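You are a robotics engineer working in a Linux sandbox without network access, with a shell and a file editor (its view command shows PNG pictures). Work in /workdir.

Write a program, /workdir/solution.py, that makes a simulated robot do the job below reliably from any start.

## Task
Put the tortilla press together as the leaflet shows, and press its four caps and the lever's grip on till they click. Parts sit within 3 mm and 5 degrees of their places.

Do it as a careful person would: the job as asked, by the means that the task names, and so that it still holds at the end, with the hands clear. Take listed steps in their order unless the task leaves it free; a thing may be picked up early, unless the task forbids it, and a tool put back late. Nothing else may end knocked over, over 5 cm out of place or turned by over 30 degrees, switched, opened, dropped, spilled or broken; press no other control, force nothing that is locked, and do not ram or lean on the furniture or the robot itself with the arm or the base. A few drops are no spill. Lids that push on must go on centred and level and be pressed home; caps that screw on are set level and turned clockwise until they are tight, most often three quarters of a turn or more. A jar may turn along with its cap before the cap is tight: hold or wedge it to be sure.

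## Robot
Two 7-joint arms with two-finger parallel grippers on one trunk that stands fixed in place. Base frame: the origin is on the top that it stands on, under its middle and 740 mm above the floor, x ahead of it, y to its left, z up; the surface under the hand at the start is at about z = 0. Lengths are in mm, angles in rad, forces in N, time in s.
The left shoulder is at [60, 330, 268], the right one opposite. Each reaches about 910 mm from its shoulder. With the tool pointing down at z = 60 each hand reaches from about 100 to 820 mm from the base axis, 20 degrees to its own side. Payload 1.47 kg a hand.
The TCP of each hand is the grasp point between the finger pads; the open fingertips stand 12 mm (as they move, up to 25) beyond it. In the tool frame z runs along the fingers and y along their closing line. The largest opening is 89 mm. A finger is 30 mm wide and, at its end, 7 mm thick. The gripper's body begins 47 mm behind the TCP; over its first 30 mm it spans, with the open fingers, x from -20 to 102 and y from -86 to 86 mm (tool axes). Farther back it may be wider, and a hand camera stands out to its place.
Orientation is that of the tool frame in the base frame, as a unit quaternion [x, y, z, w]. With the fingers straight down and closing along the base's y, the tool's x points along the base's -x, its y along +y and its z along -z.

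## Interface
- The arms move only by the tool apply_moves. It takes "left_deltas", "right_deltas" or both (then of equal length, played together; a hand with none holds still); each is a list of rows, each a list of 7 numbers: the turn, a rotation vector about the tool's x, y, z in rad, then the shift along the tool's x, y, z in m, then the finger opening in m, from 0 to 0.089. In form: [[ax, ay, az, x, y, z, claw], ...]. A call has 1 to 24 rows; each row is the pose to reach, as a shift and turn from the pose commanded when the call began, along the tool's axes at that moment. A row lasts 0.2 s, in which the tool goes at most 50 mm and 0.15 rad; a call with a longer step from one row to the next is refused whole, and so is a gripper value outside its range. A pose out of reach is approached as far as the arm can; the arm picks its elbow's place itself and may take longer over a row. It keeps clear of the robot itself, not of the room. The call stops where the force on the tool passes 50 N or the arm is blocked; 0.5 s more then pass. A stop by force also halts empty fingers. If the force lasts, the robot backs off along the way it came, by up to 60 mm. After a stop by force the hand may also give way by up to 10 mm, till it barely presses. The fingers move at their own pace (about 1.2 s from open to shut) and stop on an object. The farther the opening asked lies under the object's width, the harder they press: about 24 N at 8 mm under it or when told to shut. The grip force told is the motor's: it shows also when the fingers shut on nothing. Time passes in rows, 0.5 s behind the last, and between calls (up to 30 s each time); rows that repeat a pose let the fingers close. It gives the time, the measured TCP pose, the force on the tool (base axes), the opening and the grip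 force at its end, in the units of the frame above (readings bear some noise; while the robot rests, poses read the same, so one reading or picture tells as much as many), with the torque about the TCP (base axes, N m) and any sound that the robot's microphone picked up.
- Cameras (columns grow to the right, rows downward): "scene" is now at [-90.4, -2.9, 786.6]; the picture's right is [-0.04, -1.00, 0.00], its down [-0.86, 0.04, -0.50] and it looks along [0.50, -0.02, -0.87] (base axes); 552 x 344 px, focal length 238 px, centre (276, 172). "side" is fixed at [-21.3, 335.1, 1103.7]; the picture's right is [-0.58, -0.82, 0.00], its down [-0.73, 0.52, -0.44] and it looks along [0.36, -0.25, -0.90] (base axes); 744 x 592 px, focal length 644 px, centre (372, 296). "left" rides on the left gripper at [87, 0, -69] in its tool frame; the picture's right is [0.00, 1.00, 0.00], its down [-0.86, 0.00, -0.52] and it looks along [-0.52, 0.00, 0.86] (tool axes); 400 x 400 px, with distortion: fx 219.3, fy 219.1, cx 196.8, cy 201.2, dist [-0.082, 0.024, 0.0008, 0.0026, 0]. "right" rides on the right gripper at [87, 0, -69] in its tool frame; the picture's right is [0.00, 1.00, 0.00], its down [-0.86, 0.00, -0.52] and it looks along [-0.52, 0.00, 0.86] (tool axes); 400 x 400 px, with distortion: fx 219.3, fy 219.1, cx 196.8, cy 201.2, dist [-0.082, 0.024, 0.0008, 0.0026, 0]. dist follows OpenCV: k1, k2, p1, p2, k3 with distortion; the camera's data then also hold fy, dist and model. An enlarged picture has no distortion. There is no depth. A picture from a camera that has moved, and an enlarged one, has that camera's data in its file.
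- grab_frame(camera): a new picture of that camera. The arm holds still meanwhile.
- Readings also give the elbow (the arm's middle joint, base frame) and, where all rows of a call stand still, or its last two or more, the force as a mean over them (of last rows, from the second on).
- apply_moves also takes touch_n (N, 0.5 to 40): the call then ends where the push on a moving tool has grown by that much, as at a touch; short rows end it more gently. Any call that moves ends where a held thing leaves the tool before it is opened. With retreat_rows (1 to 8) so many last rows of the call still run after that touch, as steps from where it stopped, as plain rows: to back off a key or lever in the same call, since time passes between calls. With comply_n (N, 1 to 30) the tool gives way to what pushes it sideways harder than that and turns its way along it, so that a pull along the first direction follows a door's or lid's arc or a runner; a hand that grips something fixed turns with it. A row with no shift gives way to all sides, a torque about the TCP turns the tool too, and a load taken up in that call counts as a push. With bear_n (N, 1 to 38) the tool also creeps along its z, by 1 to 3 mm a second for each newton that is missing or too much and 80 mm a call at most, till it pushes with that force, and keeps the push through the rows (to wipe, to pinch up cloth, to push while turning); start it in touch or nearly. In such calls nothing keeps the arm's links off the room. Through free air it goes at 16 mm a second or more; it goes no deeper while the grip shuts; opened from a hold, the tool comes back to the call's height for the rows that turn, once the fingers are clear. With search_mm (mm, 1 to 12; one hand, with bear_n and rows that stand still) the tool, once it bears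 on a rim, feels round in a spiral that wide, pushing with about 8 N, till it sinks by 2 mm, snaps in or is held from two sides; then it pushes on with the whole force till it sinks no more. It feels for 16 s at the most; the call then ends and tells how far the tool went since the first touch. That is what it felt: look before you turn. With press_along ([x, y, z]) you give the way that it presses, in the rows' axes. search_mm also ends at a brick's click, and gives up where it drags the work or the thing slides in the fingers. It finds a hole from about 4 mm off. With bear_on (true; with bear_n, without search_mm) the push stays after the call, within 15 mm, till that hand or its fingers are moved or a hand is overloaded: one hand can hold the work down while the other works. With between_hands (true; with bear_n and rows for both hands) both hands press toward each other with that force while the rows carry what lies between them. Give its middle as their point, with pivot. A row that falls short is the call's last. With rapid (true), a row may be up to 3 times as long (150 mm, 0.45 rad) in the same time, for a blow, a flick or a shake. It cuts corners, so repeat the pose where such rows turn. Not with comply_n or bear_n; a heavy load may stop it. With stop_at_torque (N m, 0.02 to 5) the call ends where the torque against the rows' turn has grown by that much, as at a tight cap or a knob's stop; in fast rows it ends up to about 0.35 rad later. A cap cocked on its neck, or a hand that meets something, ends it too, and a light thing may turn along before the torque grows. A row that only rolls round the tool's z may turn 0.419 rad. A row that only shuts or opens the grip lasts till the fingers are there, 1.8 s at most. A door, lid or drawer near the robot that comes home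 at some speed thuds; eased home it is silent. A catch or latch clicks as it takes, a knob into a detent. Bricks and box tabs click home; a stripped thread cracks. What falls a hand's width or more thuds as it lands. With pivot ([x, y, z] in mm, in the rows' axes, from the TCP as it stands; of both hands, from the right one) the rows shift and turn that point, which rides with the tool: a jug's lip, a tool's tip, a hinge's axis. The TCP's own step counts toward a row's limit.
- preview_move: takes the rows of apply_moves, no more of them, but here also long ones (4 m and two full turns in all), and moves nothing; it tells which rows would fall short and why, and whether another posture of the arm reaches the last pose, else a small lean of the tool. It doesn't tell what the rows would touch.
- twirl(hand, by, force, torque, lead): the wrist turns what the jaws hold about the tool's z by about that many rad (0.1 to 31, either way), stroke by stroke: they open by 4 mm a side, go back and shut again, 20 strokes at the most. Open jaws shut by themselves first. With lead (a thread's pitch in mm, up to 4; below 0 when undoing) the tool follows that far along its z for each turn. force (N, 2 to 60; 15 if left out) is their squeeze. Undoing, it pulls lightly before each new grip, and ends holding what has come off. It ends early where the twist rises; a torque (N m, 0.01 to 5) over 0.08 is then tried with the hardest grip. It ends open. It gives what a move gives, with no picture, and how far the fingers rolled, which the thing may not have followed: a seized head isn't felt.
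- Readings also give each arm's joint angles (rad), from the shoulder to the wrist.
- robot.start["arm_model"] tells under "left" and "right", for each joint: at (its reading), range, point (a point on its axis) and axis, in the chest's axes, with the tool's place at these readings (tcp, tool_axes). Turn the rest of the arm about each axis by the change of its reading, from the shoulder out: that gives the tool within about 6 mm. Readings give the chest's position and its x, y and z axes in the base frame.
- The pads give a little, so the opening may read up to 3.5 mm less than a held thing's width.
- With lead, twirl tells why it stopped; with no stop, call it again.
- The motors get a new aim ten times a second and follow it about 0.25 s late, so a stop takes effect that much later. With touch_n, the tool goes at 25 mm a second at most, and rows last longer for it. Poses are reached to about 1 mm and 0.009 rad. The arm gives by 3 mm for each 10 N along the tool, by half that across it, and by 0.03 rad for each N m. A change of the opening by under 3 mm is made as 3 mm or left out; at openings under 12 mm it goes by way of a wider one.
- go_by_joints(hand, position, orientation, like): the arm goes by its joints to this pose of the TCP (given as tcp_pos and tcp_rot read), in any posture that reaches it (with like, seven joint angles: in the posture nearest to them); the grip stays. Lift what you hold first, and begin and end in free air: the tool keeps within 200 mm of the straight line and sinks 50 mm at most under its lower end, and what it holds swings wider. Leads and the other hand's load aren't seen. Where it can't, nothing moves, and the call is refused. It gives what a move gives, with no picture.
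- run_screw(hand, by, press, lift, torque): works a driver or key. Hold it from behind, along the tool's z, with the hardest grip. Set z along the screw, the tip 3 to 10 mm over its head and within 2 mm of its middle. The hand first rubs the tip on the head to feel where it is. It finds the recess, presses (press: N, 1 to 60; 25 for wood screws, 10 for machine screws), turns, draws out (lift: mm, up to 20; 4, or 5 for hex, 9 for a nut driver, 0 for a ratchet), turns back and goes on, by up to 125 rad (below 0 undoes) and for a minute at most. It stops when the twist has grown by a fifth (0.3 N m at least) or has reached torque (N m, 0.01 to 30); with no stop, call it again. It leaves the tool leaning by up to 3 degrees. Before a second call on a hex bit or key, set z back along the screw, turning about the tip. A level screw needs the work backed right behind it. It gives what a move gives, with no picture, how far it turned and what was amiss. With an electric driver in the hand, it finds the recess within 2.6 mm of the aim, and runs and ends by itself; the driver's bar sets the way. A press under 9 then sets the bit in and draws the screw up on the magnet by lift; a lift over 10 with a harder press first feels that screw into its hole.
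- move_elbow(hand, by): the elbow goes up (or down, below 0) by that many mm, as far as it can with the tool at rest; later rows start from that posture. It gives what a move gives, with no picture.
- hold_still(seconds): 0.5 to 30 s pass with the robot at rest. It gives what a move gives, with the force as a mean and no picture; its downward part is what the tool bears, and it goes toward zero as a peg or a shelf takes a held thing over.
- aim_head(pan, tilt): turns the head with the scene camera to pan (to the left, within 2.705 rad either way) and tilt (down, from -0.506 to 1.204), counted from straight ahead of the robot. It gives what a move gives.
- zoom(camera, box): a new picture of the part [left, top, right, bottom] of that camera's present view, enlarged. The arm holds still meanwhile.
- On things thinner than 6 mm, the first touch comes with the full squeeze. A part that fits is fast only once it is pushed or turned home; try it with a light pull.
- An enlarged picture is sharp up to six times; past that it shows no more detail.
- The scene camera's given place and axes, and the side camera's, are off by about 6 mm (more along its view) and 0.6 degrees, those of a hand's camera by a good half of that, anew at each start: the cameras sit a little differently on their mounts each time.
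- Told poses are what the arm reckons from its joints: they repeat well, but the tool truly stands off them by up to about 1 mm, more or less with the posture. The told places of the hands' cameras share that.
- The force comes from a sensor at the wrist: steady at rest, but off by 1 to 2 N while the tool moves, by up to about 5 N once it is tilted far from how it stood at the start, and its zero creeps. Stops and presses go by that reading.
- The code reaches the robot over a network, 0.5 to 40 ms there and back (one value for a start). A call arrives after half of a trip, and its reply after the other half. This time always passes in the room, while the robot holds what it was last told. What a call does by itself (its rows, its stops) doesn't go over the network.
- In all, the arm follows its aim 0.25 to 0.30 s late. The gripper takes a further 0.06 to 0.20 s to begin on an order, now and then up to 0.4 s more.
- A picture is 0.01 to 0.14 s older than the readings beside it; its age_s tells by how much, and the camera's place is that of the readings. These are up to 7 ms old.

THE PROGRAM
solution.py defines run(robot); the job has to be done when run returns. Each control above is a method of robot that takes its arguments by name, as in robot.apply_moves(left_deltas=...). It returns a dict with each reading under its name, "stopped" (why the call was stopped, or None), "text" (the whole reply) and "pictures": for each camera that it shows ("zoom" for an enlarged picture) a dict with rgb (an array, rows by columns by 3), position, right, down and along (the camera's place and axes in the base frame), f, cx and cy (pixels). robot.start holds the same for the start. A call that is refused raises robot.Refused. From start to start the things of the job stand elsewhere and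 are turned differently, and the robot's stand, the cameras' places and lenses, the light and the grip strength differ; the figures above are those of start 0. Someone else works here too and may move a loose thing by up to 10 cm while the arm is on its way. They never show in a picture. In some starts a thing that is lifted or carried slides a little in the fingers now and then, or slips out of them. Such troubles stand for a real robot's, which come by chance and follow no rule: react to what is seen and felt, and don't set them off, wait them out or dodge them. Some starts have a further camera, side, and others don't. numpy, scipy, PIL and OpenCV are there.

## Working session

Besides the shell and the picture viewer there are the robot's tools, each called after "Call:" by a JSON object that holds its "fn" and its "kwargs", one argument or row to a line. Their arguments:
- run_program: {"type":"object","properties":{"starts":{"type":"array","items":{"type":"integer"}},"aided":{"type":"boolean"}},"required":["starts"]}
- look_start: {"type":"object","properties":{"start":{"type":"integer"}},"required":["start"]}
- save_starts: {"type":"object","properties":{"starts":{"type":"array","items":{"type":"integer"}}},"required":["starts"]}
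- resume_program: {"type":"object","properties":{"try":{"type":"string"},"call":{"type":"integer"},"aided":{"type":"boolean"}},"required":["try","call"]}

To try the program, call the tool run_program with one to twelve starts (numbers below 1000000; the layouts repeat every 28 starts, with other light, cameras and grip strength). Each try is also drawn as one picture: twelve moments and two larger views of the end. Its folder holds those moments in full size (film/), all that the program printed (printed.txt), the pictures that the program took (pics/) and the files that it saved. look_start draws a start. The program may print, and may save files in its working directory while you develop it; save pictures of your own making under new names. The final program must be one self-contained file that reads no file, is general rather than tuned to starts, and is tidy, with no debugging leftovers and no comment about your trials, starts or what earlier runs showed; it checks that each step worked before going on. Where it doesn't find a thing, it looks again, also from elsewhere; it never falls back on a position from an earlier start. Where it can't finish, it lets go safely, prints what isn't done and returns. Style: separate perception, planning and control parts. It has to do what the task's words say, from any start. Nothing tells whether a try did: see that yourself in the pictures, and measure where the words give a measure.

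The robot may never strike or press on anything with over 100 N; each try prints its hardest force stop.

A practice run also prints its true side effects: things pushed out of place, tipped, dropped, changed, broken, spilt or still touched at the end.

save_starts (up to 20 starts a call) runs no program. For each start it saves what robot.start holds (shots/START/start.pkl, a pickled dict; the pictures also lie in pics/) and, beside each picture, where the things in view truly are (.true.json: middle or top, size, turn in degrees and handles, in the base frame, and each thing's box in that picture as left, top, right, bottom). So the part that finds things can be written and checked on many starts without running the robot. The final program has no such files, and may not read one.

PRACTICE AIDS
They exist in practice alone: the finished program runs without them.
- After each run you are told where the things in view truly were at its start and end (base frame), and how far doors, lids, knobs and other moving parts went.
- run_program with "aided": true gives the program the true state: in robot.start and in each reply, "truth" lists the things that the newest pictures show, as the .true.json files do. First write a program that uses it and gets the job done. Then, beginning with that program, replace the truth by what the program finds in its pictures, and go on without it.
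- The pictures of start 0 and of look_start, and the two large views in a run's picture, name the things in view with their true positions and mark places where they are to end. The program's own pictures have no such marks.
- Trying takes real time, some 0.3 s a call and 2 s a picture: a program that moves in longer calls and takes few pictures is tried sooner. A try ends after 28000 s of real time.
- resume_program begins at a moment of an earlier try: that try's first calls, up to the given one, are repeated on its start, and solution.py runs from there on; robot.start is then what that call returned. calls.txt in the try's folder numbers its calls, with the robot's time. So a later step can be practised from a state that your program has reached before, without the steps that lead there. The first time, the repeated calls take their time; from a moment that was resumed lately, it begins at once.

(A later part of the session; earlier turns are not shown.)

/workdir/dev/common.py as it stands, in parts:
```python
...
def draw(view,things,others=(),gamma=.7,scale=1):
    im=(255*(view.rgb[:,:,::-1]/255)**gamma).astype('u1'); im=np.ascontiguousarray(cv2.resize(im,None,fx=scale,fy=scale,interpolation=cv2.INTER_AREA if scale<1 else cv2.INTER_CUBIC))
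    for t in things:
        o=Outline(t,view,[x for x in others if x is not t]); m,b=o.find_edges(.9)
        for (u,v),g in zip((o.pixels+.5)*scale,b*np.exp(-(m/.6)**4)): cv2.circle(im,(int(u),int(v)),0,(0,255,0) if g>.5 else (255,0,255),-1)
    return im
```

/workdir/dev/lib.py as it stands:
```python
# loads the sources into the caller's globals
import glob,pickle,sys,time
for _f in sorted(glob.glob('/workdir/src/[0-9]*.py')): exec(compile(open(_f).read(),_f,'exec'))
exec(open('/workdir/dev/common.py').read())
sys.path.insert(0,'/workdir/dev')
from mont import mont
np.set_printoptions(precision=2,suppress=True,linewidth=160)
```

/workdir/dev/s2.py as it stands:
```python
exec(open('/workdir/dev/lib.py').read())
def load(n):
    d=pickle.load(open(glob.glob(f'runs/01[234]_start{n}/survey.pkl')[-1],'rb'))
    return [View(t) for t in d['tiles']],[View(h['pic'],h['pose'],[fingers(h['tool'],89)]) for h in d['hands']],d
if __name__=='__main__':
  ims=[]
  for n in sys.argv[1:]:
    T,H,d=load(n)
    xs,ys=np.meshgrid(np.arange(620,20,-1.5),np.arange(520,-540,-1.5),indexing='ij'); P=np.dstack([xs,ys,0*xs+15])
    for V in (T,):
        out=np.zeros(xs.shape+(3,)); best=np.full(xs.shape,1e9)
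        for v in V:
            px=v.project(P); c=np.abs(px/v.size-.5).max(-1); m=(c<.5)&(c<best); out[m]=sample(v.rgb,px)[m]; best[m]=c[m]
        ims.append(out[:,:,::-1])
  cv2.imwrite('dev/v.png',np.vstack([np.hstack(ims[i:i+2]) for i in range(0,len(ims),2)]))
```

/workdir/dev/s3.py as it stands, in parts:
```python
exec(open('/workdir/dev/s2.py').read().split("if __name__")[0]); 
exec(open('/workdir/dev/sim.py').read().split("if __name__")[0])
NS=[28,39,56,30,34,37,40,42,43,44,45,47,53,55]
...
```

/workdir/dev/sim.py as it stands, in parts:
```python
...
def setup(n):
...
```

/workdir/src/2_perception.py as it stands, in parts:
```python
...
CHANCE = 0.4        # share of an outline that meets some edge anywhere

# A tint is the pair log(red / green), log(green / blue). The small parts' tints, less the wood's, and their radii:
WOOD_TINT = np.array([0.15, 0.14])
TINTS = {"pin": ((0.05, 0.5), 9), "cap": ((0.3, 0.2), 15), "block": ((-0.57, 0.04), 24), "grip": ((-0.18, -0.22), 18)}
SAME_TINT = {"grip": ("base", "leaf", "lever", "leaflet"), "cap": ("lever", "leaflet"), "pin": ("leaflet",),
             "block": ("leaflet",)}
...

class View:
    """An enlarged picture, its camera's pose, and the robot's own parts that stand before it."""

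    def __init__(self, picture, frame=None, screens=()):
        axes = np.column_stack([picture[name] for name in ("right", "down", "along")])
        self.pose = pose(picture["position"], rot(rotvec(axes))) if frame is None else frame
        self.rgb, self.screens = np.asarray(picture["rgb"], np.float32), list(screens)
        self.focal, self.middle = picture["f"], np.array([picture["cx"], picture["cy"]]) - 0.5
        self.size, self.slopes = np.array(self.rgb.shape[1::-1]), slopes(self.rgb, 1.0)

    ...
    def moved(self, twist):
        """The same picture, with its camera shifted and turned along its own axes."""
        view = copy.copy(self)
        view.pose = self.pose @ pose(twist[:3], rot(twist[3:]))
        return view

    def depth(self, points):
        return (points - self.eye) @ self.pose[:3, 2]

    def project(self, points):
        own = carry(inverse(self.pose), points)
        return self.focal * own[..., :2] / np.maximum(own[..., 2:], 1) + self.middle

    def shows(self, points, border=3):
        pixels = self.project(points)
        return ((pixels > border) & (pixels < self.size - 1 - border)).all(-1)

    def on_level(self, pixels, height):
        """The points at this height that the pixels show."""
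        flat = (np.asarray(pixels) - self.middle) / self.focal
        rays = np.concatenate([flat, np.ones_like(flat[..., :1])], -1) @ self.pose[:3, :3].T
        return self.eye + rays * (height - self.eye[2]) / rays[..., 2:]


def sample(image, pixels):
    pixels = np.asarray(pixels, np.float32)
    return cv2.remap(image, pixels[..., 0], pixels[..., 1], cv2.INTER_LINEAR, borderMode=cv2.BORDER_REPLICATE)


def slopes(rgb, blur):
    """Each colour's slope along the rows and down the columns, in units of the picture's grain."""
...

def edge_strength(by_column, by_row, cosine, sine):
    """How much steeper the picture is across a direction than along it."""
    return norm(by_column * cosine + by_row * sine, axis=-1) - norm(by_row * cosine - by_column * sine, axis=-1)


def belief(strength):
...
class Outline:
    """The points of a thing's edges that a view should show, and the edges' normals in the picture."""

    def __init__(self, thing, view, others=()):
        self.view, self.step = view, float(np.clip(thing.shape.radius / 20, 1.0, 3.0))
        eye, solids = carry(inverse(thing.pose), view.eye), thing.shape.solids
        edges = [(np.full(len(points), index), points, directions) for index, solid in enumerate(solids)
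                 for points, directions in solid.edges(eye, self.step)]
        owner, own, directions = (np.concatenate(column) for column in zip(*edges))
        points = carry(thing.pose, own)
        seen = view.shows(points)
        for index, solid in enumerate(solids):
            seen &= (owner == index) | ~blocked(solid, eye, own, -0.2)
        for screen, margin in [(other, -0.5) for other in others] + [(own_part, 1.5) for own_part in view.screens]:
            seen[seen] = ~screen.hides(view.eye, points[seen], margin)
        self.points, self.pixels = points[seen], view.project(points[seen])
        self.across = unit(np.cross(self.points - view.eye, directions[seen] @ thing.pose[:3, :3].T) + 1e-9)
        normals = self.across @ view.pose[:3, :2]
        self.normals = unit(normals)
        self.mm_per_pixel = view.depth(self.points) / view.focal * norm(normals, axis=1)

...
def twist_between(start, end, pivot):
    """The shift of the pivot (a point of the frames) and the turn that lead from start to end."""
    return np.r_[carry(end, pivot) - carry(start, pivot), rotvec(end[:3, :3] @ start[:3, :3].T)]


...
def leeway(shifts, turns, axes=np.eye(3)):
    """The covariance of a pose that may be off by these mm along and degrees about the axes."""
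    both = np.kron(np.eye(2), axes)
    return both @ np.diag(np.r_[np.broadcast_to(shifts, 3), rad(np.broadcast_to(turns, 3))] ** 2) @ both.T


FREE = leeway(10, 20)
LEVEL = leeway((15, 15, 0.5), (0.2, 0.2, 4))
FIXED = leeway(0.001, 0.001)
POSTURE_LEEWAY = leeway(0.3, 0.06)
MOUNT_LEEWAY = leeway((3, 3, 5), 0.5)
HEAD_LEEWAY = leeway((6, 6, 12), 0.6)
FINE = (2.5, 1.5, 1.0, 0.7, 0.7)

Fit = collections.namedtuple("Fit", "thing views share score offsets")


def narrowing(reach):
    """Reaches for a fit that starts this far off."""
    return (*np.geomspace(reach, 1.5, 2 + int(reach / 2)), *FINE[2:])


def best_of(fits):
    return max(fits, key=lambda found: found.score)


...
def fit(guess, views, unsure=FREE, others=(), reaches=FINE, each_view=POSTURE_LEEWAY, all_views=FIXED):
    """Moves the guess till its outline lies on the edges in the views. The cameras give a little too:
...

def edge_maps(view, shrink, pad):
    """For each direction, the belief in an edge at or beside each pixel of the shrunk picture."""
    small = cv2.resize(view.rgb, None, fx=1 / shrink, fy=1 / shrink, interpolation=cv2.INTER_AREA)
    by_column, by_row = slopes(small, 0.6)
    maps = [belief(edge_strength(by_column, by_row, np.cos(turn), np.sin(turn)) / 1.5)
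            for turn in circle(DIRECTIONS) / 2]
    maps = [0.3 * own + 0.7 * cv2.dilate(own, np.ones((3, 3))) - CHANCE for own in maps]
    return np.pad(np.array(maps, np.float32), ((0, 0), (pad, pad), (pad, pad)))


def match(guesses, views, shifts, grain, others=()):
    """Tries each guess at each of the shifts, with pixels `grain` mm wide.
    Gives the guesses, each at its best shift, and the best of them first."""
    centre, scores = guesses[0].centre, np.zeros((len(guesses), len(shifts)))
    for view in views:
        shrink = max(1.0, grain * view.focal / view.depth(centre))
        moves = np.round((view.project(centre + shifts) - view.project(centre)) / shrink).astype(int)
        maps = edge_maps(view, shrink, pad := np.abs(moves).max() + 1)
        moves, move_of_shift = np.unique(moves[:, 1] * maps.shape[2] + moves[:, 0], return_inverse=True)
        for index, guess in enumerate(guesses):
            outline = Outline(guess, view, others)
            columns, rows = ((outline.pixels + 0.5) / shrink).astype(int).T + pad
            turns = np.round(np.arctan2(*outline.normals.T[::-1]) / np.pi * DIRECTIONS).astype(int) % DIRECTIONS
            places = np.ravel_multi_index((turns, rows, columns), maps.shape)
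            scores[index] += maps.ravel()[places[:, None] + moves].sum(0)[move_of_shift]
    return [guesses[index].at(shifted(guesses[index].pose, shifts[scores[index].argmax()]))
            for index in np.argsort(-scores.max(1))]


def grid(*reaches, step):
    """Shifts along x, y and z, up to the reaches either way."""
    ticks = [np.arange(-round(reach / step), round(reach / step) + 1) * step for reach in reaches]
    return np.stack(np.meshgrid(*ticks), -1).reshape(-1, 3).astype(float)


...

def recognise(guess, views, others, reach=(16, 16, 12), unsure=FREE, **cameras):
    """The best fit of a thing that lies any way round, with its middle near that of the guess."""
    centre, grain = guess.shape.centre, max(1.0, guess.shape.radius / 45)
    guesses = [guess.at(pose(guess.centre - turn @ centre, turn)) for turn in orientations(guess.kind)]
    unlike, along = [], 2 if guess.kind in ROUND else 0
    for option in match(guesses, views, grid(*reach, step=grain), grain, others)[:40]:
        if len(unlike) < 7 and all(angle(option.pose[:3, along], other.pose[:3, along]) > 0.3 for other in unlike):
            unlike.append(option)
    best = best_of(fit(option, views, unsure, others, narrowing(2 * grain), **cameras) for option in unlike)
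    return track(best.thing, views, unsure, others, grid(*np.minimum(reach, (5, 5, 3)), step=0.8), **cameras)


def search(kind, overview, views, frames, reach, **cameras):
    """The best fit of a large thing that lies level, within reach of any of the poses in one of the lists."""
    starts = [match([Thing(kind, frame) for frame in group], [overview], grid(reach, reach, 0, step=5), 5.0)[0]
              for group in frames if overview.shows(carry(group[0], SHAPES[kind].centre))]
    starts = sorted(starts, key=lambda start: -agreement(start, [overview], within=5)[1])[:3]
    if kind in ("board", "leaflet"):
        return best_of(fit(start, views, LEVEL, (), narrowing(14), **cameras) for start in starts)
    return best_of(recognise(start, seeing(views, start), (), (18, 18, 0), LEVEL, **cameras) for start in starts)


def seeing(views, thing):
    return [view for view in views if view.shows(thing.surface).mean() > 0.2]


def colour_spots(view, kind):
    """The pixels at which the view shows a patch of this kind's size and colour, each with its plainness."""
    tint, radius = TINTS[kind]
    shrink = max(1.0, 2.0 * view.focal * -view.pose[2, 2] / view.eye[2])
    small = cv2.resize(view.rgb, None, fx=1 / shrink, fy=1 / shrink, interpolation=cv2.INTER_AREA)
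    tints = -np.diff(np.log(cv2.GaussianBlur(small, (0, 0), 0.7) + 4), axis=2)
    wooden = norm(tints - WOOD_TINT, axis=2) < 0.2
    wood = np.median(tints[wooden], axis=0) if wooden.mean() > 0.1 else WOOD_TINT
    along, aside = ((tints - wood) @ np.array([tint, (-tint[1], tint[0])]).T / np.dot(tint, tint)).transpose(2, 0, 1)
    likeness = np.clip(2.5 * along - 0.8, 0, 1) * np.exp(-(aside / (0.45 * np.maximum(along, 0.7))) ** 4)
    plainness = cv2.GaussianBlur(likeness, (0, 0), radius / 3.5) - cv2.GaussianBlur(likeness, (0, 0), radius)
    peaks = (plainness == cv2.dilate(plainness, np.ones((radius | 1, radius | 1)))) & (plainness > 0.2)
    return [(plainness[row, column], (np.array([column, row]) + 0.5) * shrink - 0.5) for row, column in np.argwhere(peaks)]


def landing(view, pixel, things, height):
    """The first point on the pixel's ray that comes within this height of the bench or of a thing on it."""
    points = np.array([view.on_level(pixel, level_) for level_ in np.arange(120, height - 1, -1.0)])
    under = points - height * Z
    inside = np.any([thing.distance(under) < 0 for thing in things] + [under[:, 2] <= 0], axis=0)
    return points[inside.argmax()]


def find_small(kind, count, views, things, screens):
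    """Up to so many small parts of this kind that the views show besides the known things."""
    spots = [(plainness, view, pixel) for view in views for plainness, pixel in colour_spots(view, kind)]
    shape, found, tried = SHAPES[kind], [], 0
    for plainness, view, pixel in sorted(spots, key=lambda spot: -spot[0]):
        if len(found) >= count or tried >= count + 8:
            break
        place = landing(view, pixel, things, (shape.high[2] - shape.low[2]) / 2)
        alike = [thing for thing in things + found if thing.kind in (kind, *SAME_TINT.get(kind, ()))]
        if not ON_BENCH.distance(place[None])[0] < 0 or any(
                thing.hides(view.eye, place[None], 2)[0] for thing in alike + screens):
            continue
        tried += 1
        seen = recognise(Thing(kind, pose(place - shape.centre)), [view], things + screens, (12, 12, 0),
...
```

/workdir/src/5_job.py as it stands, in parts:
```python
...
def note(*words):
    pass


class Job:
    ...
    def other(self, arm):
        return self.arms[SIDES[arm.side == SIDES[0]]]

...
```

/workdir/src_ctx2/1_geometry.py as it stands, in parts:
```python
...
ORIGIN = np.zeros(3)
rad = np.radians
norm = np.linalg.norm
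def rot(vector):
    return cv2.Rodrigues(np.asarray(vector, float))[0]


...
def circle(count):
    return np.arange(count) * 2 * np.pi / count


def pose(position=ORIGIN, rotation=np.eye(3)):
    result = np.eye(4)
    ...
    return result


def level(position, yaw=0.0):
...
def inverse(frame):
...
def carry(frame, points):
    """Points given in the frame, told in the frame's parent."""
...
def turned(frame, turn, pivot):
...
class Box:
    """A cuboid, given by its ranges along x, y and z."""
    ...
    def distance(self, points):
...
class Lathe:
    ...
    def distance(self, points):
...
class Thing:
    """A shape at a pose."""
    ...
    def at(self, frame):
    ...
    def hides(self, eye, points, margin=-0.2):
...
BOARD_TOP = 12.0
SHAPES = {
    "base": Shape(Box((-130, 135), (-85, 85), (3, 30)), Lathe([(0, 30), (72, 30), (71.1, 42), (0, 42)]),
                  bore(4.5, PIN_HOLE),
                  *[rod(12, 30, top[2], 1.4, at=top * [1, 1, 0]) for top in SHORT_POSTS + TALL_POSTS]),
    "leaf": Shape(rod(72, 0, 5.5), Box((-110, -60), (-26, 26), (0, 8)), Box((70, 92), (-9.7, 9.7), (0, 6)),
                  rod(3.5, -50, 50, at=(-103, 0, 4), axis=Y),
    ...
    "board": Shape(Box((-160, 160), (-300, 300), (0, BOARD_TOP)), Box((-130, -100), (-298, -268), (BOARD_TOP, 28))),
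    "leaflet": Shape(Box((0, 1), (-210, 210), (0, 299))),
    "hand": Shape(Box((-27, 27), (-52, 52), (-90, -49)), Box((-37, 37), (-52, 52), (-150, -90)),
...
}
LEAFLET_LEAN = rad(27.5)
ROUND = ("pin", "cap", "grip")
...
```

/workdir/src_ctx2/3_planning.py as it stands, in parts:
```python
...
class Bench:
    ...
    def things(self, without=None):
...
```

```bash
cd /workdir; export OMP_NUM_THREADS=1 OPENBLAS_NUM_THREADS=1; python -m cProfile -s tottime dev/s4.py 56 | head -24 | cut -c1-150; cat > /tmp/q.py <<'E'
exec(open('/workdir/dev/s2.py').read().split("if __name__")[0])
ims=[]
for n in (56,40):
    T,H,d=load(n); th,off,fix=pickle.load(open(f'dev/big{n}.pkl','rb')); W=View(d['whole']).moved(off)
    ims.append(draw(W,[Thing(k,p) for k,p in th],scale=2.5)[:640,200:1100])
cv2.imwrite('dev/v.png',np.hstack(ims))
E
python /tmp/q.py
```

```text
56 board 0.68 [0 0 0] 0 | leafl 0.43 [18  1  0] -0 | base 0.60 [0 0 0] -0 | leaf 0.46 [0 1 0] 0 | lever 0.62 [ 1 -1  0] 0 50s
         20560147 function calls (20354349 primitive calls) in 48.706 seconds

   Ordered by: internal time

   ncalls  tottime  percall  cumtime  percall filename:lineno(function)
   241344   11.034    0.000   11.034    0.000 {method 'reduce' of 'numpy.ufunc' objects}
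      122    5.171    0.042   40.765    0.334 2_perception.py:211(match)
   155862    2.494    0.000    8.978    0.000 1_geometry.py:182(own_edges)
     4035    2.436    0.001    9.994    0.002 2_perception.py:69(edge_strength)
   106930    1.696    0.000    2.361    0.000 _index_tricks_impl.py:344(__getitem__)
   328138    1.664    0.000    2.396    0.000 1_geometry.py:97(spread)
   148926    1.496    0.000    8.682    0.000 _linalg.py:2623(norm)
   360636    1.423    0.000    2.226    0.000 _stride_tricks_impl.py:340(_broadcast_to)
    10076    1.366    0.000   26.728    0.003 2_perception.py:82(__init__)
   304680    1.340    0.000    5.887    0.000 1_geometry.py:131(edges)
    29946    1.016    0.000    1.830    0.000 1_geometry.py:162(span)
    58253    0.949    0.000    0.959    0.000 1_geometry.py:102(slab_span)
     1872    0.941    0.001    0.941    0.001 {dilate}
    12978    0.687    0.000    0.687    0.000 {remap}
    60962    0.651    0.000    5.185    0.000 1_geometry.py:227(blocked)
   331056    0.601    0.000    0.857    0.000 _twodim_base_impl.py:176(eye)
  1171108    0.562    0.000    0.562    0.000 {built-in method numpy.array}
   399580    0.495    0.000    0.818    0.000 numeric.py:324(full)
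```

View /workdir/dev/v.png

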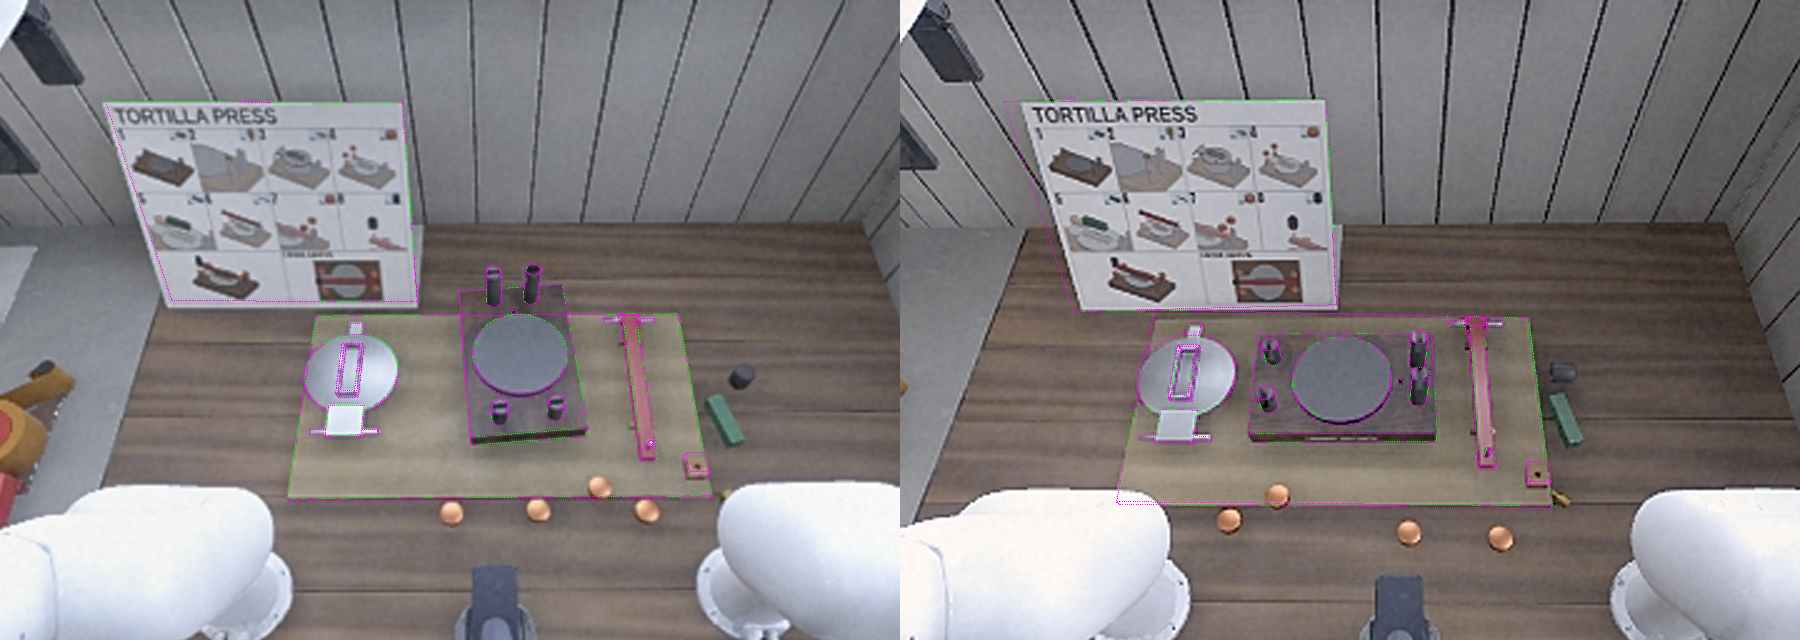

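```bash
cd /workdir; python - <<'E'
p='src/2_perception.py'; s=open(p).read()
i=s.index('def search(')
s=s[:i]+'''def seeing(views, thing):
    return [view for view in views if view.shows(thing.surface).mean() > 0.2]


def from_above(view, height):
    """The view as it would look from far over the bench, for what lies at this height."""
    far, columns, rows = 1e5, *((BENCH_TOP.high - BENCH_TOP.low)[:2] / PLAN_PIXEL).astype(int)
    eye = (BENCH_TOP.low + BENCH_TOP.high) / 2 * [1, 1, 0] + (far + height) * Z
    camera = dict(position=eye, right=X, down=-Y, along=-Z, f=far / PLAN_PIXEL, cx=columns / 2, cy=rows / 2)
    points = View(dict(camera, rgb=np.zeros((rows, columns, 3)))).on_level(np.indices((columns, rows)).T, height)
    return View(dict(camera, rgb=sample(view.rgb, view.project(points))))


def tints_of(rgb):
    """Each pixel's tint less that of the wood in the picture, and whether it is about as warm as wood."""
    tints = -np.diff(np.log(cv2.GaussianBlur(rgb, (0, 0), 0.7) + 4), axis=2)
    wooden = norm(tints - WOOD_TINT, axis=2) < 0.18
    return tints - (np.median(tints[wooden], axis=0) if wooden.mean() > 0.1 else WOOD_TINT), wooden


def find_board(overview, views):
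    """The board is the stretch of its size that is yellower than the bench."""
    plan = from_above(overview, BOARD_TOP)
    tints, wooden = tints_of(plan.rgb)
    yellower = wooden * np.clip((tints[..., 1] - tints[..., 0] - 0.04) / 0.04, -1, 1)
    size = ((SHAPES["board"].high - SHAPES["board"].low)[:2] / PLAN_PIXEL).astype(int)
    middle = plan.on_level(cv2.minMaxLoc(cv2.blur(yellower, size.tolist()))[3], 0)
    guesses = [Thing("board", level(middle, yaw)) for yaw in rad(np.arange(-8, 8.1, 0.5))]
    start = match(guesses, views, grid(15, 15, 0, step=2.5), 2.5)[0]
    return fit(start, views, LEVEL, (), narrowing(5), each_view=FIXED)


def find_leaflet(overview, board):
    """The leaflet leans somewhere behind the board."""
    guesses = [Thing("leaflet", board.pose @ level([185, y, 0], yaw) @ pose(ORIGIN, rot(Y * LEAFLET_LEAN)))
               for y in range(-450, 451, 30) for yaw in rad([-4, -2, 0, 2, 4])]
    start = match(guesses, [overview], grid(28, 16, 0, step=4), 4.0)[0]
    return fit(start, [overview], LEVEL, (), narrowing(6), each_view=FIXED)


def find_large(kind, overview, views, others=(), **cameras):
    """The base, the leaf or the lever, lying about level anywhere on the bench."""
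    foot, face = LYING[kind]
    plan, reach = from_above(overview, foot + face), (BENCH_TOP.high - BENCH_TOP.low) / 2 - 60
    middle = plan.eye * [1, 1, 0] + foot * Z
    guesses = [Thing(kind, level(middle, yaw) @ pose(-SHAPES[kind].centre * [1, 1, 0])) for yaw in circle(72)]
    starts = []
    for option in match(guesses, [plan], grid(*reach[:2], 0, step=6), 6.0, others)[:12]:
        if len(starts) < 3 and seeing(views, option) and all(norm(option.centre - old.centre) > 30 for old in starts):
            starts.append(option)
    return best_of(recognise(start, seeing(views, start), others, (24, 24, 0), LEVEL, **cameras) for start in starts)


def colour_spots(view, kind):
    """The pixels at which the view shows a patch of this kind's size and colour, each with its plainness."""
    (red, blue), radius = TINTS[kind]
    shrink = max(1.0, 2.0 * view.focal * -view.pose[2, 2] / view.eye[2])
    tints, _ = tints_of(cv2.resize(view.rgb, None, fx=1 / shrink, fy=1 / shrink, interpolation=cv2.INTER_AREA))
    along, aside = (tints @ np.array(way) / (red ** 2 + blue ** 2) for way in ((red, blue), (-blue, red)))
    likeness = np.clip(2.5 * along - 0.8, 0, 1) * np.exp(-(aside / (0.45 * np.maximum(along, 0.7))) ** 4)
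    plainness = cv2.GaussianBlur(likeness, (0, 0), radius / 3.5) - cv2.GaussianBlur(likeness, (0, 0), radius)
    peaks = (plainness == cv2.dilate(plainness, np.ones((radius | 1, radius | 1)))) & (plainness > 0.2)
    return [(plainness[row, column], (np.array([column, row]) + 0.5) * shrink - 0.5)
            for row, column in np.argwhere(peaks)]


def landing(view, pixel, things, height):
    """The first point on the pixel's ray that lies this high over the bench or over a thing on it."""
    points = np.array([view.on_level(pixel, height + under) for under in range(110, -1, -1)])
    landed = np.any([thing.distance(points - height * Z) < 0 for thing in things], axis=0)
    return points[landed.argmax() if landed.any() else -1]


def find_small(kind, count, views, things):
    """Up to so many small parts of this kind that the views show besides the known things."""
    spots = [(plainness, view, pixel) for view in views for plainness, pixel in colour_spots(view, kind)]
    shape, found, tried = SHAPES[kind], [], 0
    for _, view, pixel in sorted(spots, key=lambda spot: -spot[0]):
        if len(found) >= count or tried >= count + 8:
            break
        place = landing(view, pixel, things, (shape.high[2] - shape.low[2]) / 2)
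        alike = [thing for thing in things + found if thing.kind in (kind, "leaflet", *LIKE_IN_TINT.get(kind, ()))]
        if BENCH_TOP.distance(place[None])[0] > 0 or any(
                thing.hides(view.eye, place[None], 2)[0] for thing in alike + view.screens):
            continue
        tried += 1
        seen = recognise(Thing(kind, pose(place - shape.centre)), [view], things, (12, 12, 0), leeway((10, 10, 1), 20))
        note("spot", _, seen)
        if seen.share > 0.45 and all(norm(seen.thing.centre - thing.centre) > 22 for thing in found):
            found.append(seen.thing)
    return found
'''
i=s.index('SAME_TINT'); j=s.index('class View')
s=s[:i]+'''LIKE_IN_TINT = {"grip": ("base", "leaf", "lever"), "cap": ("lever",)}

BENCH_TOP = Box((20, 660), (-600, 600), (-1, 150))      # the space in which parts are looked for
PLAN_PIXEL = 3.0
LYING = {"base": (12, 38), "leaf": (20, 7), "lever": (18, 14)}     # height of the foot, and of the face over it


'''+s[j:]
s=s.replace('''    def __init__(self, thing, view, others=()):
        self.view, self.step = view, float(np.clip(thing.shape.radius / 20, 1.0, 3.0))''','''    def __init__(self, thing, view, others=(), step=1.0):
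        self.view, self.step = view, max(step, min(thing.shape.radius / 20, 3.0))''')
s=s.replace("outline = Outline(guess, view, others)\n","outline = Outline(guess, view, others, grain)\n")
s=s.replace('''    return max(fits, key=lambda found: found.score)''','''    return max(fits, key=lambda found: found.score, default=NOTHING)''')
s=s.replace('''Fit = collections.namedtuple("Fit", "thing views share score offsets")
''','''Fit = collections.namedtuple("Fit", "thing views share score offsets")
NOTHING = Fit(None, [], 0.0, -np.inf, None)
''')
open(p,'w').write(s)
p='src/1_geometry.py'; s=open(p).read()
s=s.replace('(-210, 210), (0, 299))','(-210, 210), (0, 306))').replace('rad(27.5)','rad(30)')
open(p,'w').write(s)
E
cat > dev/s4.py <<'E'
exec(open('/workdir/dev/s2.py').read().split("if __name__")[0]); 
exec(open('/workdir/dev/sim.py').read().split("if __name__")[0])
cv2.setNumThreads(1)
NS=list(map(int,sys.argv[1:])) or [28,39,56,30,34,37,40,42,43,44,45,47,53,55]
def yaw(t): return np.degrees(np.arctan2(t.pose[1,0],t.pose[0,0]))
for n in NS:
    T,H,d=load(n); job=setup(n%28); b=job.bench; W=View(d['whole']); t0=time.time(); out=[]
    def rep(f,t): out.append('%s %.2f %s %.0f'%(t.kind[:5],f.share,(f.thing.centre-t.centre)[:2].round().astype(int),yaw(f.thing)-yaw(t)))
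    rep(find_board(W,T),b.board)
    f=find_large('base',W,T,all_views=HEAD_LEEWAY,each_view=FIXED); rep(f,b.base)
    V=[v.moved(np.r_[(f.thing.centre-b.base.centre)*0,0,0,0]) for v in seeing(T,b.base)]
    g=fit(f.thing,f.views,FIXED,each_view=FIXED); fix=b.base.pose@inverse(f.thing.pose)
    cam=fix@W.moved(f.offsets.mean(0)).pose; off=twist_between(np.eye(4),inverse(W.pose)@cam,ORIGIN)
    T=[v.moved(off) for v in T]; W=W.moved(off); out.append('CAL')
    f=find_board(W,T); rep(f,b.board); things=[f.thing,b.base]
    f=find_leaflet(W,f.thing); things.append(f.thing)
    if b.fixed: rep(f,b.fixed[0])
    for kind in ('leaf','lever'):
        f=find_large(kind,W,T,each_view=FIXED); rep(f,[t for t in b.loose if t.kind==kind][0]); things.append(f.thing)
    print(n,' | '.join(out),'%.0fs'%(time.time()-t0))
    pickle.dump(([(t.kind,t.pose) for t in things],off,fix),open(f'dev/big{n}.pkl','wb'))
E
export OMP_NUM_THREADS=1 OPENBLAS_NUM_THREADS=1
(python dev/s4.py 28 39 56 30 34 37 40 > /tmp/a.txt 2>&1 &  python dev/s4.py 42 43 44 45 47 53 55 > /tmp/b.txt 2>&1; wait; cat /tmp/a.txt /tmp/b.txt)
```

```text
28 board 0.71 [10 -5] -0 | base 0.08 [202 375] 93 | CAL | board 0.43 [-142   84] -3 | leafl 0.06 [-164 -728] -3 | leaf 0.46 [-80 -34] -93 | lever 0.00 [-185  115] 0 16s
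39 board 0.54 [-1 -6] -0 | base 0.62 [2 0] -0 | CAL | board 0.55 [0 0] 0 | leafl 0.51 [-1  1] 0 | leaf 0.53 [-1  1] 0 | lever 0.40 [162 439] 89 17s
56 board 0.57 [ 1 -3] 0 | base 0.60 [-6 -3] -0 | CAL | board 0.67 [-1  0] 0 | leafl 0.51 [0 2] 2 | leaf 0.45 [0 2] 0 | lever 0.27 [-196  389] -90 17s
30 board 0.66 [8 7] -0 | base 0.17 [292 428] 28 | CAL | board 0.00 [ 73 542] 4 | leafl 0.08 [ 72 237] 10 | leaf 0.09 [ -29 -187] -20 | lever 0.59 [160 349] -120 12s
34 board 0.73 [-7 -7] -0 | base 0.63 [-6 -3] -0 | CAL | board 0.73 [0 0] -0 | leafl 0.44 [ 3 -2] 2 | leaf 0.17 [213 -26] -88 | lever 0.66 [ 1 -1] 0 17s
37 board 0.53 [-2 -5] -1 | base 0.22 [216 169] -0 | CAL | board 0.58 [-219 -177] -0 | leafl 0.43 [-218 -173] 0 | leaf 0.49 [-220 -175] -0 | lever 0.27 [ 61 115] -2 16s
40 board 0.46 [ -9 -11] -0 | base 0.12 [233 289] 25 | CAL | board 0.00 [ 108 -685] -8 | leafl 0.29 [ 181 -589] -3 | leaf 0.33 [-250 -206] -25 | lever 0.00 [157 318] 51 13s
42 board 0.49 [-6  6] 0 | base 0.67 [-3  3] -0 | CAL | board 0.30 [ 3 -1] 0 | leafl 0.50 [-4  1] 2 | leaf 0.45 [0 2] 0 | lever 0.32 [3 1] -179 15s
43 board 0.25 [6 0] -0 | base 0.58 [4 7] 0 | CAL | board 0.65 [ 0 -1] 0 | leafl 0.53 [1 2] 1 | leaf 0.42 [1 1] 0 | lever 0.30 [149 391] 89 15s
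44 board 0.69 [10  0] -0 | base 0.55 [5 1] -0 | CAL | board 0.72 [0 0] 0 | leafl 0.60 [0 2] 3 | leaf 0.11 [199 -77] -174 | lever 0.59 [3 0] 0 17s
45 board 0.57 [-6  3] -0 | base 0.60 [0 3] -0 | CAL | board 0.58 [0 1] 0 | leafl 0.54 [2 2] 2 | leaf 0.09 [136 206] -67 | lever 0.43 [149 404] 90 15s
47 board 0.17 [ 0 17] -0 | base 0.62 [-2 13] 0 | CAL | board 0.73 [0 0] 0 | leafl 0.40 [0 1] 2 | leaf 0.47 [1 2] 0 | lever 0.58 [2 0] 0 16s
53 board 0.60 [13 -2] -0 | base 0.62 [ 9 -4] -0 | CAL | board 0.73 [1 0] -0 | leafl 0.47 [2 1] 2 | leaf 0.47 [1 1] 0 | lever 0.59 [ 1 -1] 0 18s
55 board 0.17 [ 2 -9] -0 | base 0.57 [ 1 -1] 0 | CAL | board 0.68 [0 1] 0 | leaf 0.17 [ 192 -163] -178 | lever 0.53 [2 0] 0 12s
```

```bash
cd /workdir; python - <<'E'
p='src/2_perception.py'; s=open(p).read()
i=s.index('def find_large('); j=s.index('def landing(')
s=s[:i]+'''def likeness(rgb, kind):
    """How like this kind's colour each pixel is, from 0 to 1."""
    (red, blue), tints = TINTS[kind], tints_of(rgb)[0]
    along, aside = (tints @ np.array(way) / (red ** 2 + blue ** 2) for way in ((red, blue), (-blue, red)))
    return np.clip(2.5 * along - 0.8, 0, 1) * np.exp(-(aside / (0.45 * np.maximum(along, 0.7))) ** 4)


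def find_large(kind, overview, views, others):
    """The base, the leaf or the lever, lying about level anywhere on the bench."""
    foot, face, width = LYING[kind]
    plan = from_above(overview, foot + face)
    shifts = grid(*(BENCH_TOP.high - BENCH_TOP.low)[:2] / 2 - 60, 0, step=6)
    middle = plan.eye * [1, 1, 0] + foot * Z
    points = middle + face * Z + shifts
    coloured = sample(cv2.GaussianBlur(likeness(plan.rgb, kind), (0, 0), width / PLAN_PIXEL / 4), plan.project(points[None]))
    shifts = shifts[(coloured[0] > 0.4) & ~np.any([other.hides(overview.eye, points, 15) for other in others], axis=0)]
    guesses = [Thing(kind, level(middle, yaw) @ pose(-SHAPES[kind].centre * [1, 1, 0])) for yaw in circle(72)]
    starts = []
    for option in match(guesses, [plan], shifts, 6.0)[:12] if len(shifts) else []:
        if len(starts) < 3 and seeing(views, option) and all(norm(option.centre - old.centre) > 30 for old in starts):
            starts.append(option)
    return best_of(recognise(start, seeing(views, start), others, (24, 24, 0), LEVEL, each_view=FIXED,
                             all_views=HEAD_LEEWAY) for start in starts)


def colour_spots(view, kind):
    """The pixels at which the view shows a patch of this kind's size and colour, each with its plainness."""
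    radius, shrink = int(SHAPES[kind].radius * 0.6), max(1.0, 2.0 * view.focal * -view.pose[2, 2] / view.eye[2])
    like = likeness(cv2.resize(view.rgb, None, fx=1 / shrink, fy=1 / shrink, interpolation=cv2.INTER_AREA), kind)
    plainness = cv2.GaussianBlur(like, (0, 0), radius / 3.5) - cv2.GaussianBlur(like, (0, 0), radius)
    peaks = (plainness == cv2.dilate(plainness, np.ones((radius | 1, radius | 1)))) & (plainness > 0.2)
    return [(plainness[row, column], (np.array([column, row]) + 0.5) * shrink - 0.5)
            for row, column in np.argwhere(peaks)]


'''+s[j:]
i=s.index('# A tint is'); j=s.index('LIKE_IN_TINT')
s=s[:i]+'''# A tint is the pair log(red / green), log(green / blue). The parts' tints are told less that of the bench's wood.
WOOD_TINT, GREY = np.array([0.15, 0.14]), (-0.18, -0.22)
TINTS = {"pin": (0.05, 0.5), "cap": (0.3, 0.2), "block": (-0.57, 0.04), "lever": (0.33, -0.14),
         "grip": GREY, "leaf": GREY, "base": GREY}
'''+s[j:]
s=s.replace('''LYING = {"base": (12, 38), "leaf": (20, 7), "lever": (18, 14)}     # height of the foot, and of the face over it''','''# How the large parts lie: the height of the foot, and the height over it and the width of the coloured face.
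LYING = {"base": (12, 38, 100), "leaf": (22, 7, 100), "lever": (20, 14, 16)}''')
open(p,'w').write(s)
p='dev/s4.py'; s=open(p).read()
s=s.replace("""    rep(find_board(W,T),b.board)
    f=find_large('base',W,T,all_views=HEAD_LEEWAY,each_view=FIXED)""","""    f=find_board(W,T); rep(f,b.board); lf=find_leaflet(W,f.thing).thing
    f=find_large('base',W,T,[lf])""").replace("find_large(kind,W,T,each_view=FIXED)","find_large(kind,W,T,things[1:])")
open(p,'w').write(s)
E
export OMP_NUM_THREADS=1 OPENBLAS_NUM_THREADS=1
(python dev/s4.py 28 39 56 30 34 37 40 > /tmp/a.txt 2>&1 &  python dev/s4.py 42 43 44 45 47 53 55 > /tmp/b.txt 2>&1; wait; cat /tmp/a.txt /tmp/b.txt)
```

```text
28 board 0.71 [10 -5] -0 | base 0.24 [ 2 10] -1 | CAL | board 0.62 [7 3] 0 | leafl 0.55 [3 1] 3 | leaf 0.09 [174   2] 96 | lever 0.63 [-3 -9] 1 17s
39 board 0.54 [-1 -6] -0 | base 0.62 [2 0] -0 | CAL | board 0.55 [0 0] 0 | leafl 0.51 [-1  1] 0 | leaf 0.53 [-1 -1] 0 | lever 0.27 [-7 -1] 0 14s
56 board 0.57 [ 1 -3] 0 | base 0.60 [-6 -3] -0 | CAL | board 0.67 [-1  0] 0 | leafl 0.51 [0 2] 2 | leaf 0.46 [4 0] 0 | lever 0.71 [-5 -2] 1 15s
30 board 0.66 [8 7] -0 | base 0.57 [6 7] -0 | CAL | board 0.67 [1 1] 0 | leafl 0.51 [1 1] 2 | leaf 0.45 [-2 -3] -0 | lever 0.20 [ 21 -23] 1 15s
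34 board 0.73 [-7 -7] -0 | base 0.63 [-6 -3] -0 | CAL | board 0.73 [0 0] -0 | leafl 0.44 [ 3 -2] 2 | leaf 0.48 [-5  9] -1 | lever 0.72 [-1  1] 0 16s
37 board 0.53 [-2 -5] -1 | base 0.54 [-1  2] -1 | CAL | board 0.69 [ 0 -1] 0 | leafl 0.33 [0 1] 0 | leaf 0.49 [ 3 -8] 0 | lever 0.30 [ 1 -7] 0 18s
40 board 0.46 [ -9 -11] -0 | base 0.18 [ -3 -16] -0 | CAL | board 0.36 [0 1] 0 | leafl 0.43 [-36  -3] 2 | leaf 0.12 [-3 -2] 2 | lever 0.05 [ 25 -13] 87 13s
42 board 0.49 [-6  6] 0 | base 0.67 [-3  3] -0 | CAL | board 0.30 [ 3 -1] 0 | leafl 0.50 [-4  1] 2 | leaf 0.46 [ 1 -1] 0 | lever 0.06 [101 -30] 86 14s
43 board 0.25 [6 0] -0 | base 0.58 [4 7] 0 | CAL | board 0.65 [ 0 -1] 0 | leafl 0.53 [1 2] 1 | leaf 0.26 [ 1 -4] 0 | lever 0.07 [80 32] 89 13s
44 board 0.69 [10  0] -0 | base 0.55 [5 1] -0 | CAL | board 0.72 [0 0] 0 | leafl 0.60 [0 2] 3 | leaf 0.45 [-1  5] -0 | lever 0.07 [-7  8] 0 15s
45 board 0.57 [-6  3] -0 | base 0.60 [0 3] -0 | CAL | board 0.58 [0 1] 0 | leafl 0.54 [2 2] 2 | leaf 0.51 [ 0 -4] 0 | lever 0.08 [-83  30] 55 12s
47 board 0.17 [ 0 17] -0 | base 0.62 [-2 13] 0 | CAL | board 0.73 [0 0] 0 | leafl 0.40 [0 1] 2 | leaf 0.48 [ 2 -2] 0 | lever 0.60 [-10   2] 0 12s
53 board 0.60 [13 -2] -0 | base 0.62 [ 9 -4] -0 | CAL | board 0.73 [1 0] -0 | leafl 0.47 [2 1] 2 | leaf 0.47 [3 1] 0 | lever 0.67 [-13   6] 0 17s
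55 board 0.17 [ 2 -9] -0 | base 0.57 [ 1 -1] 0 | CAL | board 0.68 [0 1] 0 | leaf 0.44 [-1  4] 0 | lever 0.60 [-9  1] 0 12s
```

```bash
cd /workdir; cat > /tmp/q.py <<'E'
exec(open('/workdir/dev/s2.py').read().split("if __name__")[0]); 
exec(open('/workdir/dev/sim.py').read().split("if __name__")[0])
for n in [39,56,30,40,42,43,44,45,55]:
    T,H,d=load(n); b=setup(n%28).bench; th,off,fix=pickle.load(open(f'dev/big{n}.pkl','rb')); W=View(d['whole']).moved(off)
    t=tints_of(W.rgb)[0]; lv=[x for x in b.loose if x.kind=='lever'][0]; lf=[x for x in b.loose if x.kind=='leaf'][0]
    P=np.r_[carry(lv.pose,[[-200,0,14],[-113,0,14],[-30,0,14]]),carry(lf.pose,[[0,40,6]]),carry(b.base.pose,[[0,0,42]])]
    print(n,*sample(t,W.project(P[None]))[0])
E
python /tmp/q.py
```

```text
39 [ 0.67 -0.14] [ 0.44 -0.16] [ 0.63 -0.15] [-0.17 -0.17] [-0.17 -0.21]
56 [ 0.43 -0.18] [ 0.4  -0.18] [ 0.55 -0.16] [-0.2  -0.19] [-0.2  -0.23]
30 [ 0.51 -0.15] [ 0.25 -0.18] [ 0.21 -0.19] [-0.16 -0.18] [-0.14 -0.2 ]
40 [ 0.24 -0.21] [ 0.23 -0.19] [ 0.62 -0.14] [-0.18 -0.17] [-0.19 -0.2 ]
42 [ 0.31 -0.2 ] [ 0.19 -0.19] [ 0.37 -0.2 ] [-0.19 -0.19] [-0.17 -0.22]
43 [ 0.26 -0.23] [ 0.16 -0.23] [ 0.68 -0.13] [-0.16 -0.17] [-0.16 -0.24]
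44 [ 0.91 -0.07] [ 0.69 -0.15] [ 0.54 -0.19] [-0.23 -0.23] [-0.21 -0.27]
45 [ 0.34 -0.18] [ 0.19 -0.19] [ 0.31 -0.18] [-0.17 -0.16] [-0.17 -0.22]
55 [ 0.68 -0.11] [ 0.47 -0.14] [ 1.02 -0.03] [-0.16 -0.17] [-0.14 -0.22]
```

```bash
cd /workdir; python - <<'E'
p='src/2_perception.py'; s=open(p).read()
def rep(a,b):
    global s
    assert a in s,a
    s=s.replace(a,b)
rep('''WOOD_TINT, GREY = np.array([0.15, 0.14]), (-0.18, -0.22)
TINTS = {"pin": (0.05, 0.5), "cap": (0.3, 0.2), "block": (-0.57, 0.04), "lever": (0.33, -0.14),
''','''WOOD_TINT, GREY = np.array([0.15, 0.14]), [(-0.18, -0.22)]
TINTS = {"pin": [(0.05, 0.5)], "cap": [(0.3, 0.2)], "block": [(-0.57, 0.04)], "lever": [(0.5, -0.15), (0.2, -0.2)],
''')
rep('''    (red, blue), tints = TINTS[kind], tints_of(rgb)[0]
    along, aside = (tints @ np.array(way) / (red ** 2 + blue ** 2) for way in ((red, blue), (-blue, red)))
    return np.clip(2.5 * along - 0.8, 0, 1) * np.exp(-(aside / (0.45 * np.maximum(along, 0.7))) ** 4)
''','''    ratios = (tints_of(rgb)[0] @ [1, 1j])[..., None] / (np.array(TINTS[kind]) @ [1, 1j])
    along, aside = ratios.real, ratios.imag
    return (np.clip(2.5 * along - 0.8, 0, 1) * np.exp(-(aside / (0.45 * np.maximum(along, 0.7))) ** 4)).max(-1)
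''')
rep('''def edge_maps(view, shrink, pad):
    """For each direction, the belief in an edge at or beside each pixel of the shrunk picture."""
    small = cv2.resize(view.rgb, None, fx=1 / shrink, fy=1 / shrink, interpolation=cv2.INTER_AREA)
    by_column, by_row = slopes(small, 0.6)
''','''@functools.lru_cache(maxsize=12)
def edge_maps(view, shrink):
    """For each direction, the belief in an edge at or beside each pixel of the shrunk picture."""
    by_column, by_row = slopes(view.shrunk(shrink), 0.6)
''')
rep('''    maps = [0.3 * own + 0.7 * cv2.dilate(own, np.ones((3, 3))) - CHANCE for own in maps]
    return np.pad(np.array(maps, np.float32), ((0, 0), (pad, pad), (pad, pad)))
''','''    return np.array([0.3 * own + 0.7 * cv2.dilate(own, np.ones((3, 3))) - CHANCE for own in maps], np.float32)
''')
rep("shrink = max(1.0, grain * view.focal / view.depth(centre))","shrink = max(1.0, round(grain * view.focal / view.depth(centre), 1))")
rep("        maps = edge_maps(view, shrink, pad := np.abs(moves).max() + 1)\n","        pad = np.abs(moves).max() + 1\n        maps = np.pad(edge_maps(view, shrink), ((0, 0), (pad, pad), (pad, pad)))\n")
rep('''    def depth(self, points):''','''    def shrunk(self, shrink):
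        return cv2.resize(self.rgb, None, fx=1 / shrink, fy=1 / shrink, interpolation=cv2.INTER_AREA)

    def depth(self, points):''')
rep("likeness(cv2.resize(view.rgb, None, fx=1 / shrink, fy=1 / shrink, interpolation=cv2.INTER_AREA), kind)","likeness(view.shrunk(shrink), kind)")
rep('''def edge_strength(by_column, by_row, cosine, sine):
    """How much steeper the picture is across a direction than along it."""
    return norm(by_column * cosine + by_row * sine, axis=-1) - norm(by_row * cosine - by_column * sine, axis=-1)
''','''def edge_strength(by_column, by_row, cosine, sine):
    """How much steeper the picture is across a direction than along it."""
    across, along = by_column * cosine + by_row * sine, by_row * cosine - by_column * sine
    return np.sqrt(across ** 2 @ np.ones(3)) - np.sqrt(along ** 2 @ np.ones(3))
''')
rep('''    best = best_of(fit(option, views, unsure, others, narrowing(2 * grain), **cameras) for option in unlike)
''','''    if grain > 1.5:
        unlike = [align(option, views, 2.5 * grain, 3, others) for option in unlike[:4]]
    best = best_of(fit(option, views, unsure, others, narrowing(3), **cameras) for option in unlike)
''')
rep('''def recognise(''','''def align(guess, views, reach, degrees, others=()):
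    """The guess, shifted and turned on its level by up to so much, where it best matches the views."""
    turns = rad(np.arange(-degrees, degrees + 0.1, 0.5))
    guesses = [guess.at(turned(guess.pose, Z * turn, guess.centre)) for turn in turns]
    return match(guesses, views, grid(reach, reach, 0, step=1.5), 1.5, others)[0]


def recognise(''')
rep('''    guesses = [Thing("board", level(middle, yaw)) for yaw in rad(np.arange(-8, 8.1, 0.5))]
    start = match(guesses, views, grid(15, 15, 0, step=2.5), 2.5)[0]
    return fit(start, views, LEVEL, (), narrowing(5), each_view=FIXED)
''','''    return fit(align(Thing("board", level(middle)), views, 15, 6), views, LEVEL, (), narrowing(4), each_view=FIXED)
''')
rep('''(24, 24, 0), LEVEL, each_view=FIXED,
                             all_views=HEAD_LEEWAY) for start in starts)''','''(24, 24, 0), ABOUT_LEVEL, each_view=FIXED)
                   for start in starts)''')
rep('''LEVEL = leeway((15, 15, 0.5), (0.2, 0.2, 4))
''','''LEVEL = leeway((15, 15, 0.5), (0.2, 0.2, 4))
ABOUT_LEVEL = leeway((15, 15, 10), (0.6, 0.6, 4))
''')
rep('''HEAD_LEEWAY = leeway((6, 6, 12), 0.6)
''','')
open(p,'w').write(s)
p='dev/s4.py'; s=open(p).read()
i=s.index("    V=[v.moved"); j=s.index("    T=[v.moved(off)")
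s=s[:i]+"    fix=b.base.pose@inverse(f.thing.pose); off=twist_between(np.eye(4),inverse(W.pose)@fix@W.pose,ORIGIN)\n"+s[j:]
s=s.replace("(f.thing.centre-t.centre)[:2]","(f.thing.centre-t.centre)")
open(p,'w').write(s)
E
export OMP_NUM_THREADS=1 OPENBLAS_NUM_THREADS=1
(python dev/s4.py 28 39 56 30 34 37 40 > /tmp/a.txt 2>&1 &  python dev/s4.py 42 43 44 45 47 53 55 > /tmp/b.txt 2>&1; wait; cat /tmp/a.txt /tmp/b.txt)
```

```text
28 board 0.71 [10 -5  0] -0 | base 0.62 [10 -5  0] -0 | CAL | board 0.71 [-1  0  1] 0 | leafl 0.58 [-1  2 -1] 2 | leaf 0.45 [-1  1  0] 0 | lever 0.70 [  9  -5 -12] 1 13s
39 board 0.54 [-1 -6  2] -0 | base 0.62 [-1 -6  3] -0 | CAL | board 0.55 [ 0  0 -1] 0 | leafl 0.51 [-1  1  0] 0 | leaf 0.53 [-2  1 -1] 0 | lever 0.69 [  7  -4 -12] 1 12s
56 board 0.57 [ 1 -3 -1] 0 | base 0.60 [ 3 -5 -6] -0 | CAL | board 0.67 [-1  0  1] 0 | leafl 0.51 [0 2 0] 2 | leaf 0.46 [-1  1  1] 0 | lever 0.72 [  9  -5 -13] 1 13s
30 board 0.66 [8 7 0] -0 | base 0.57 [ 9  5 -2] -0 | CAL | board 0.68 [ 1  1 -1] 0 | leafl 0.51 [1 1 0] 2 | leaf 0.46 [ 1  2 -3] -0 | lever 0.48 [  5  -2 -10] 0 12s
34 board 0.73 [-7 -7 -1] -0 | base 0.63 [-7 -7  0] -0 | CAL | board 0.73 [ 0  0 -1] -0 | leafl 0.44 [ 3 -2 -1] 2 | leaf 0.48 [ 6  3 -9] -1 | lever 0.72 [  8  -5 -14] 1 13s
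37 board 0.53 [-2 -5 -1] -1 | base 0.54 [ 2 -2 -9] -1 | CAL | board 0.69 [ 0 -1  0] 0 | leafl 0.37 [1 1 1] 0 | leaf 0.49 [-3 -1  3] 0 | lever 0.55 [ 6 -4 -9] 0 14s
40 board 0.40 [ -5 -11  -1] -0 | base 0.60 [ -5 -14 -12] -0 | CAL | board 0.60 [ 0  1 -1] -0 | leafl 0.46 [ 5  2 -3] 1 | leaf 0.49 [ 1  1 -2] 0 | lever 0.35 [ 3 -1 -5] 0 11s
42 board 0.42 [-2  6  0] 0 | base 0.66 [-3  4 -9] -0 | CAL | board 0.65 [-1  0  0] 0 | leafl 0.48 [1 3 0] 3 | leaf 0.46 [-1  2 -2] 0 | lever 0.48 [ 36 -12 -79] -179 12s
43 board 0.64 [ 1  2 -2] 0 | base 0.58 [ 2  3 -2] 0 | CAL | board 0.65 [ 0 -1 -1] 0 | leafl 0.53 [1 2 0] 1 | leaf 0.47 [-1 -1  1] 0 | lever 0.48 [  7  -4 -12] 0 11s
44 board 0.69 [10  0 -3] -0 | base 0.54 [10 -1 -3] -0 | CAL | board 0.72 [ 0  0 -1] 0 | leafl 0.59 [0 2 3] 3 | leaf 0.45 [ 0  1 -2] -0 | lever 0.67 [  9  -2 -11] 1 13s
45 board 0.23 [-4  3  0] -1 | base 0.60 [-6  2 -2] -0 | CAL | board 0.58 [ 0  1 -1] 0 | leafl 0.54 [ 2  2 -1] 2 | leaf 0.51 [ 1  1 -3] 0 | lever 0.42 [ 2  1 -2] 1 11s
47 board 0.35 [-5 23  0] -1 | base 0.62 [ 0 17 -6] 0 | CAL | board 0.73 [ 0  0 -1] 0 | leafl 0.40 [0 1 1] 2 | leaf 0.48 [ 1  2 -1] 0 | lever 0.69 [ 11  -4 -18] 1 10s
53 board 0.61 [13 -1 -1] -0 | base 0.62 [16 -4 -7] -0 | CAL | board 0.73 [ 0  0 -1] 0 | leafl 0.47 [ 2  1 -1] 2 | leaf 0.47 [ 1  1 -1] 0 | lever 0.71 [  9  -5 -14] 1 14s
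55 board 0.33 [ 4 -9  0] 0 | base 0.57 [  5  -3 -15] 0 | CAL | board 0.68 [ 0  1 -1] 0 | leaf 0.44 [ 2  3 -3] 0 | lever 0.63 [ 10  -5 -18] 1 11s
```

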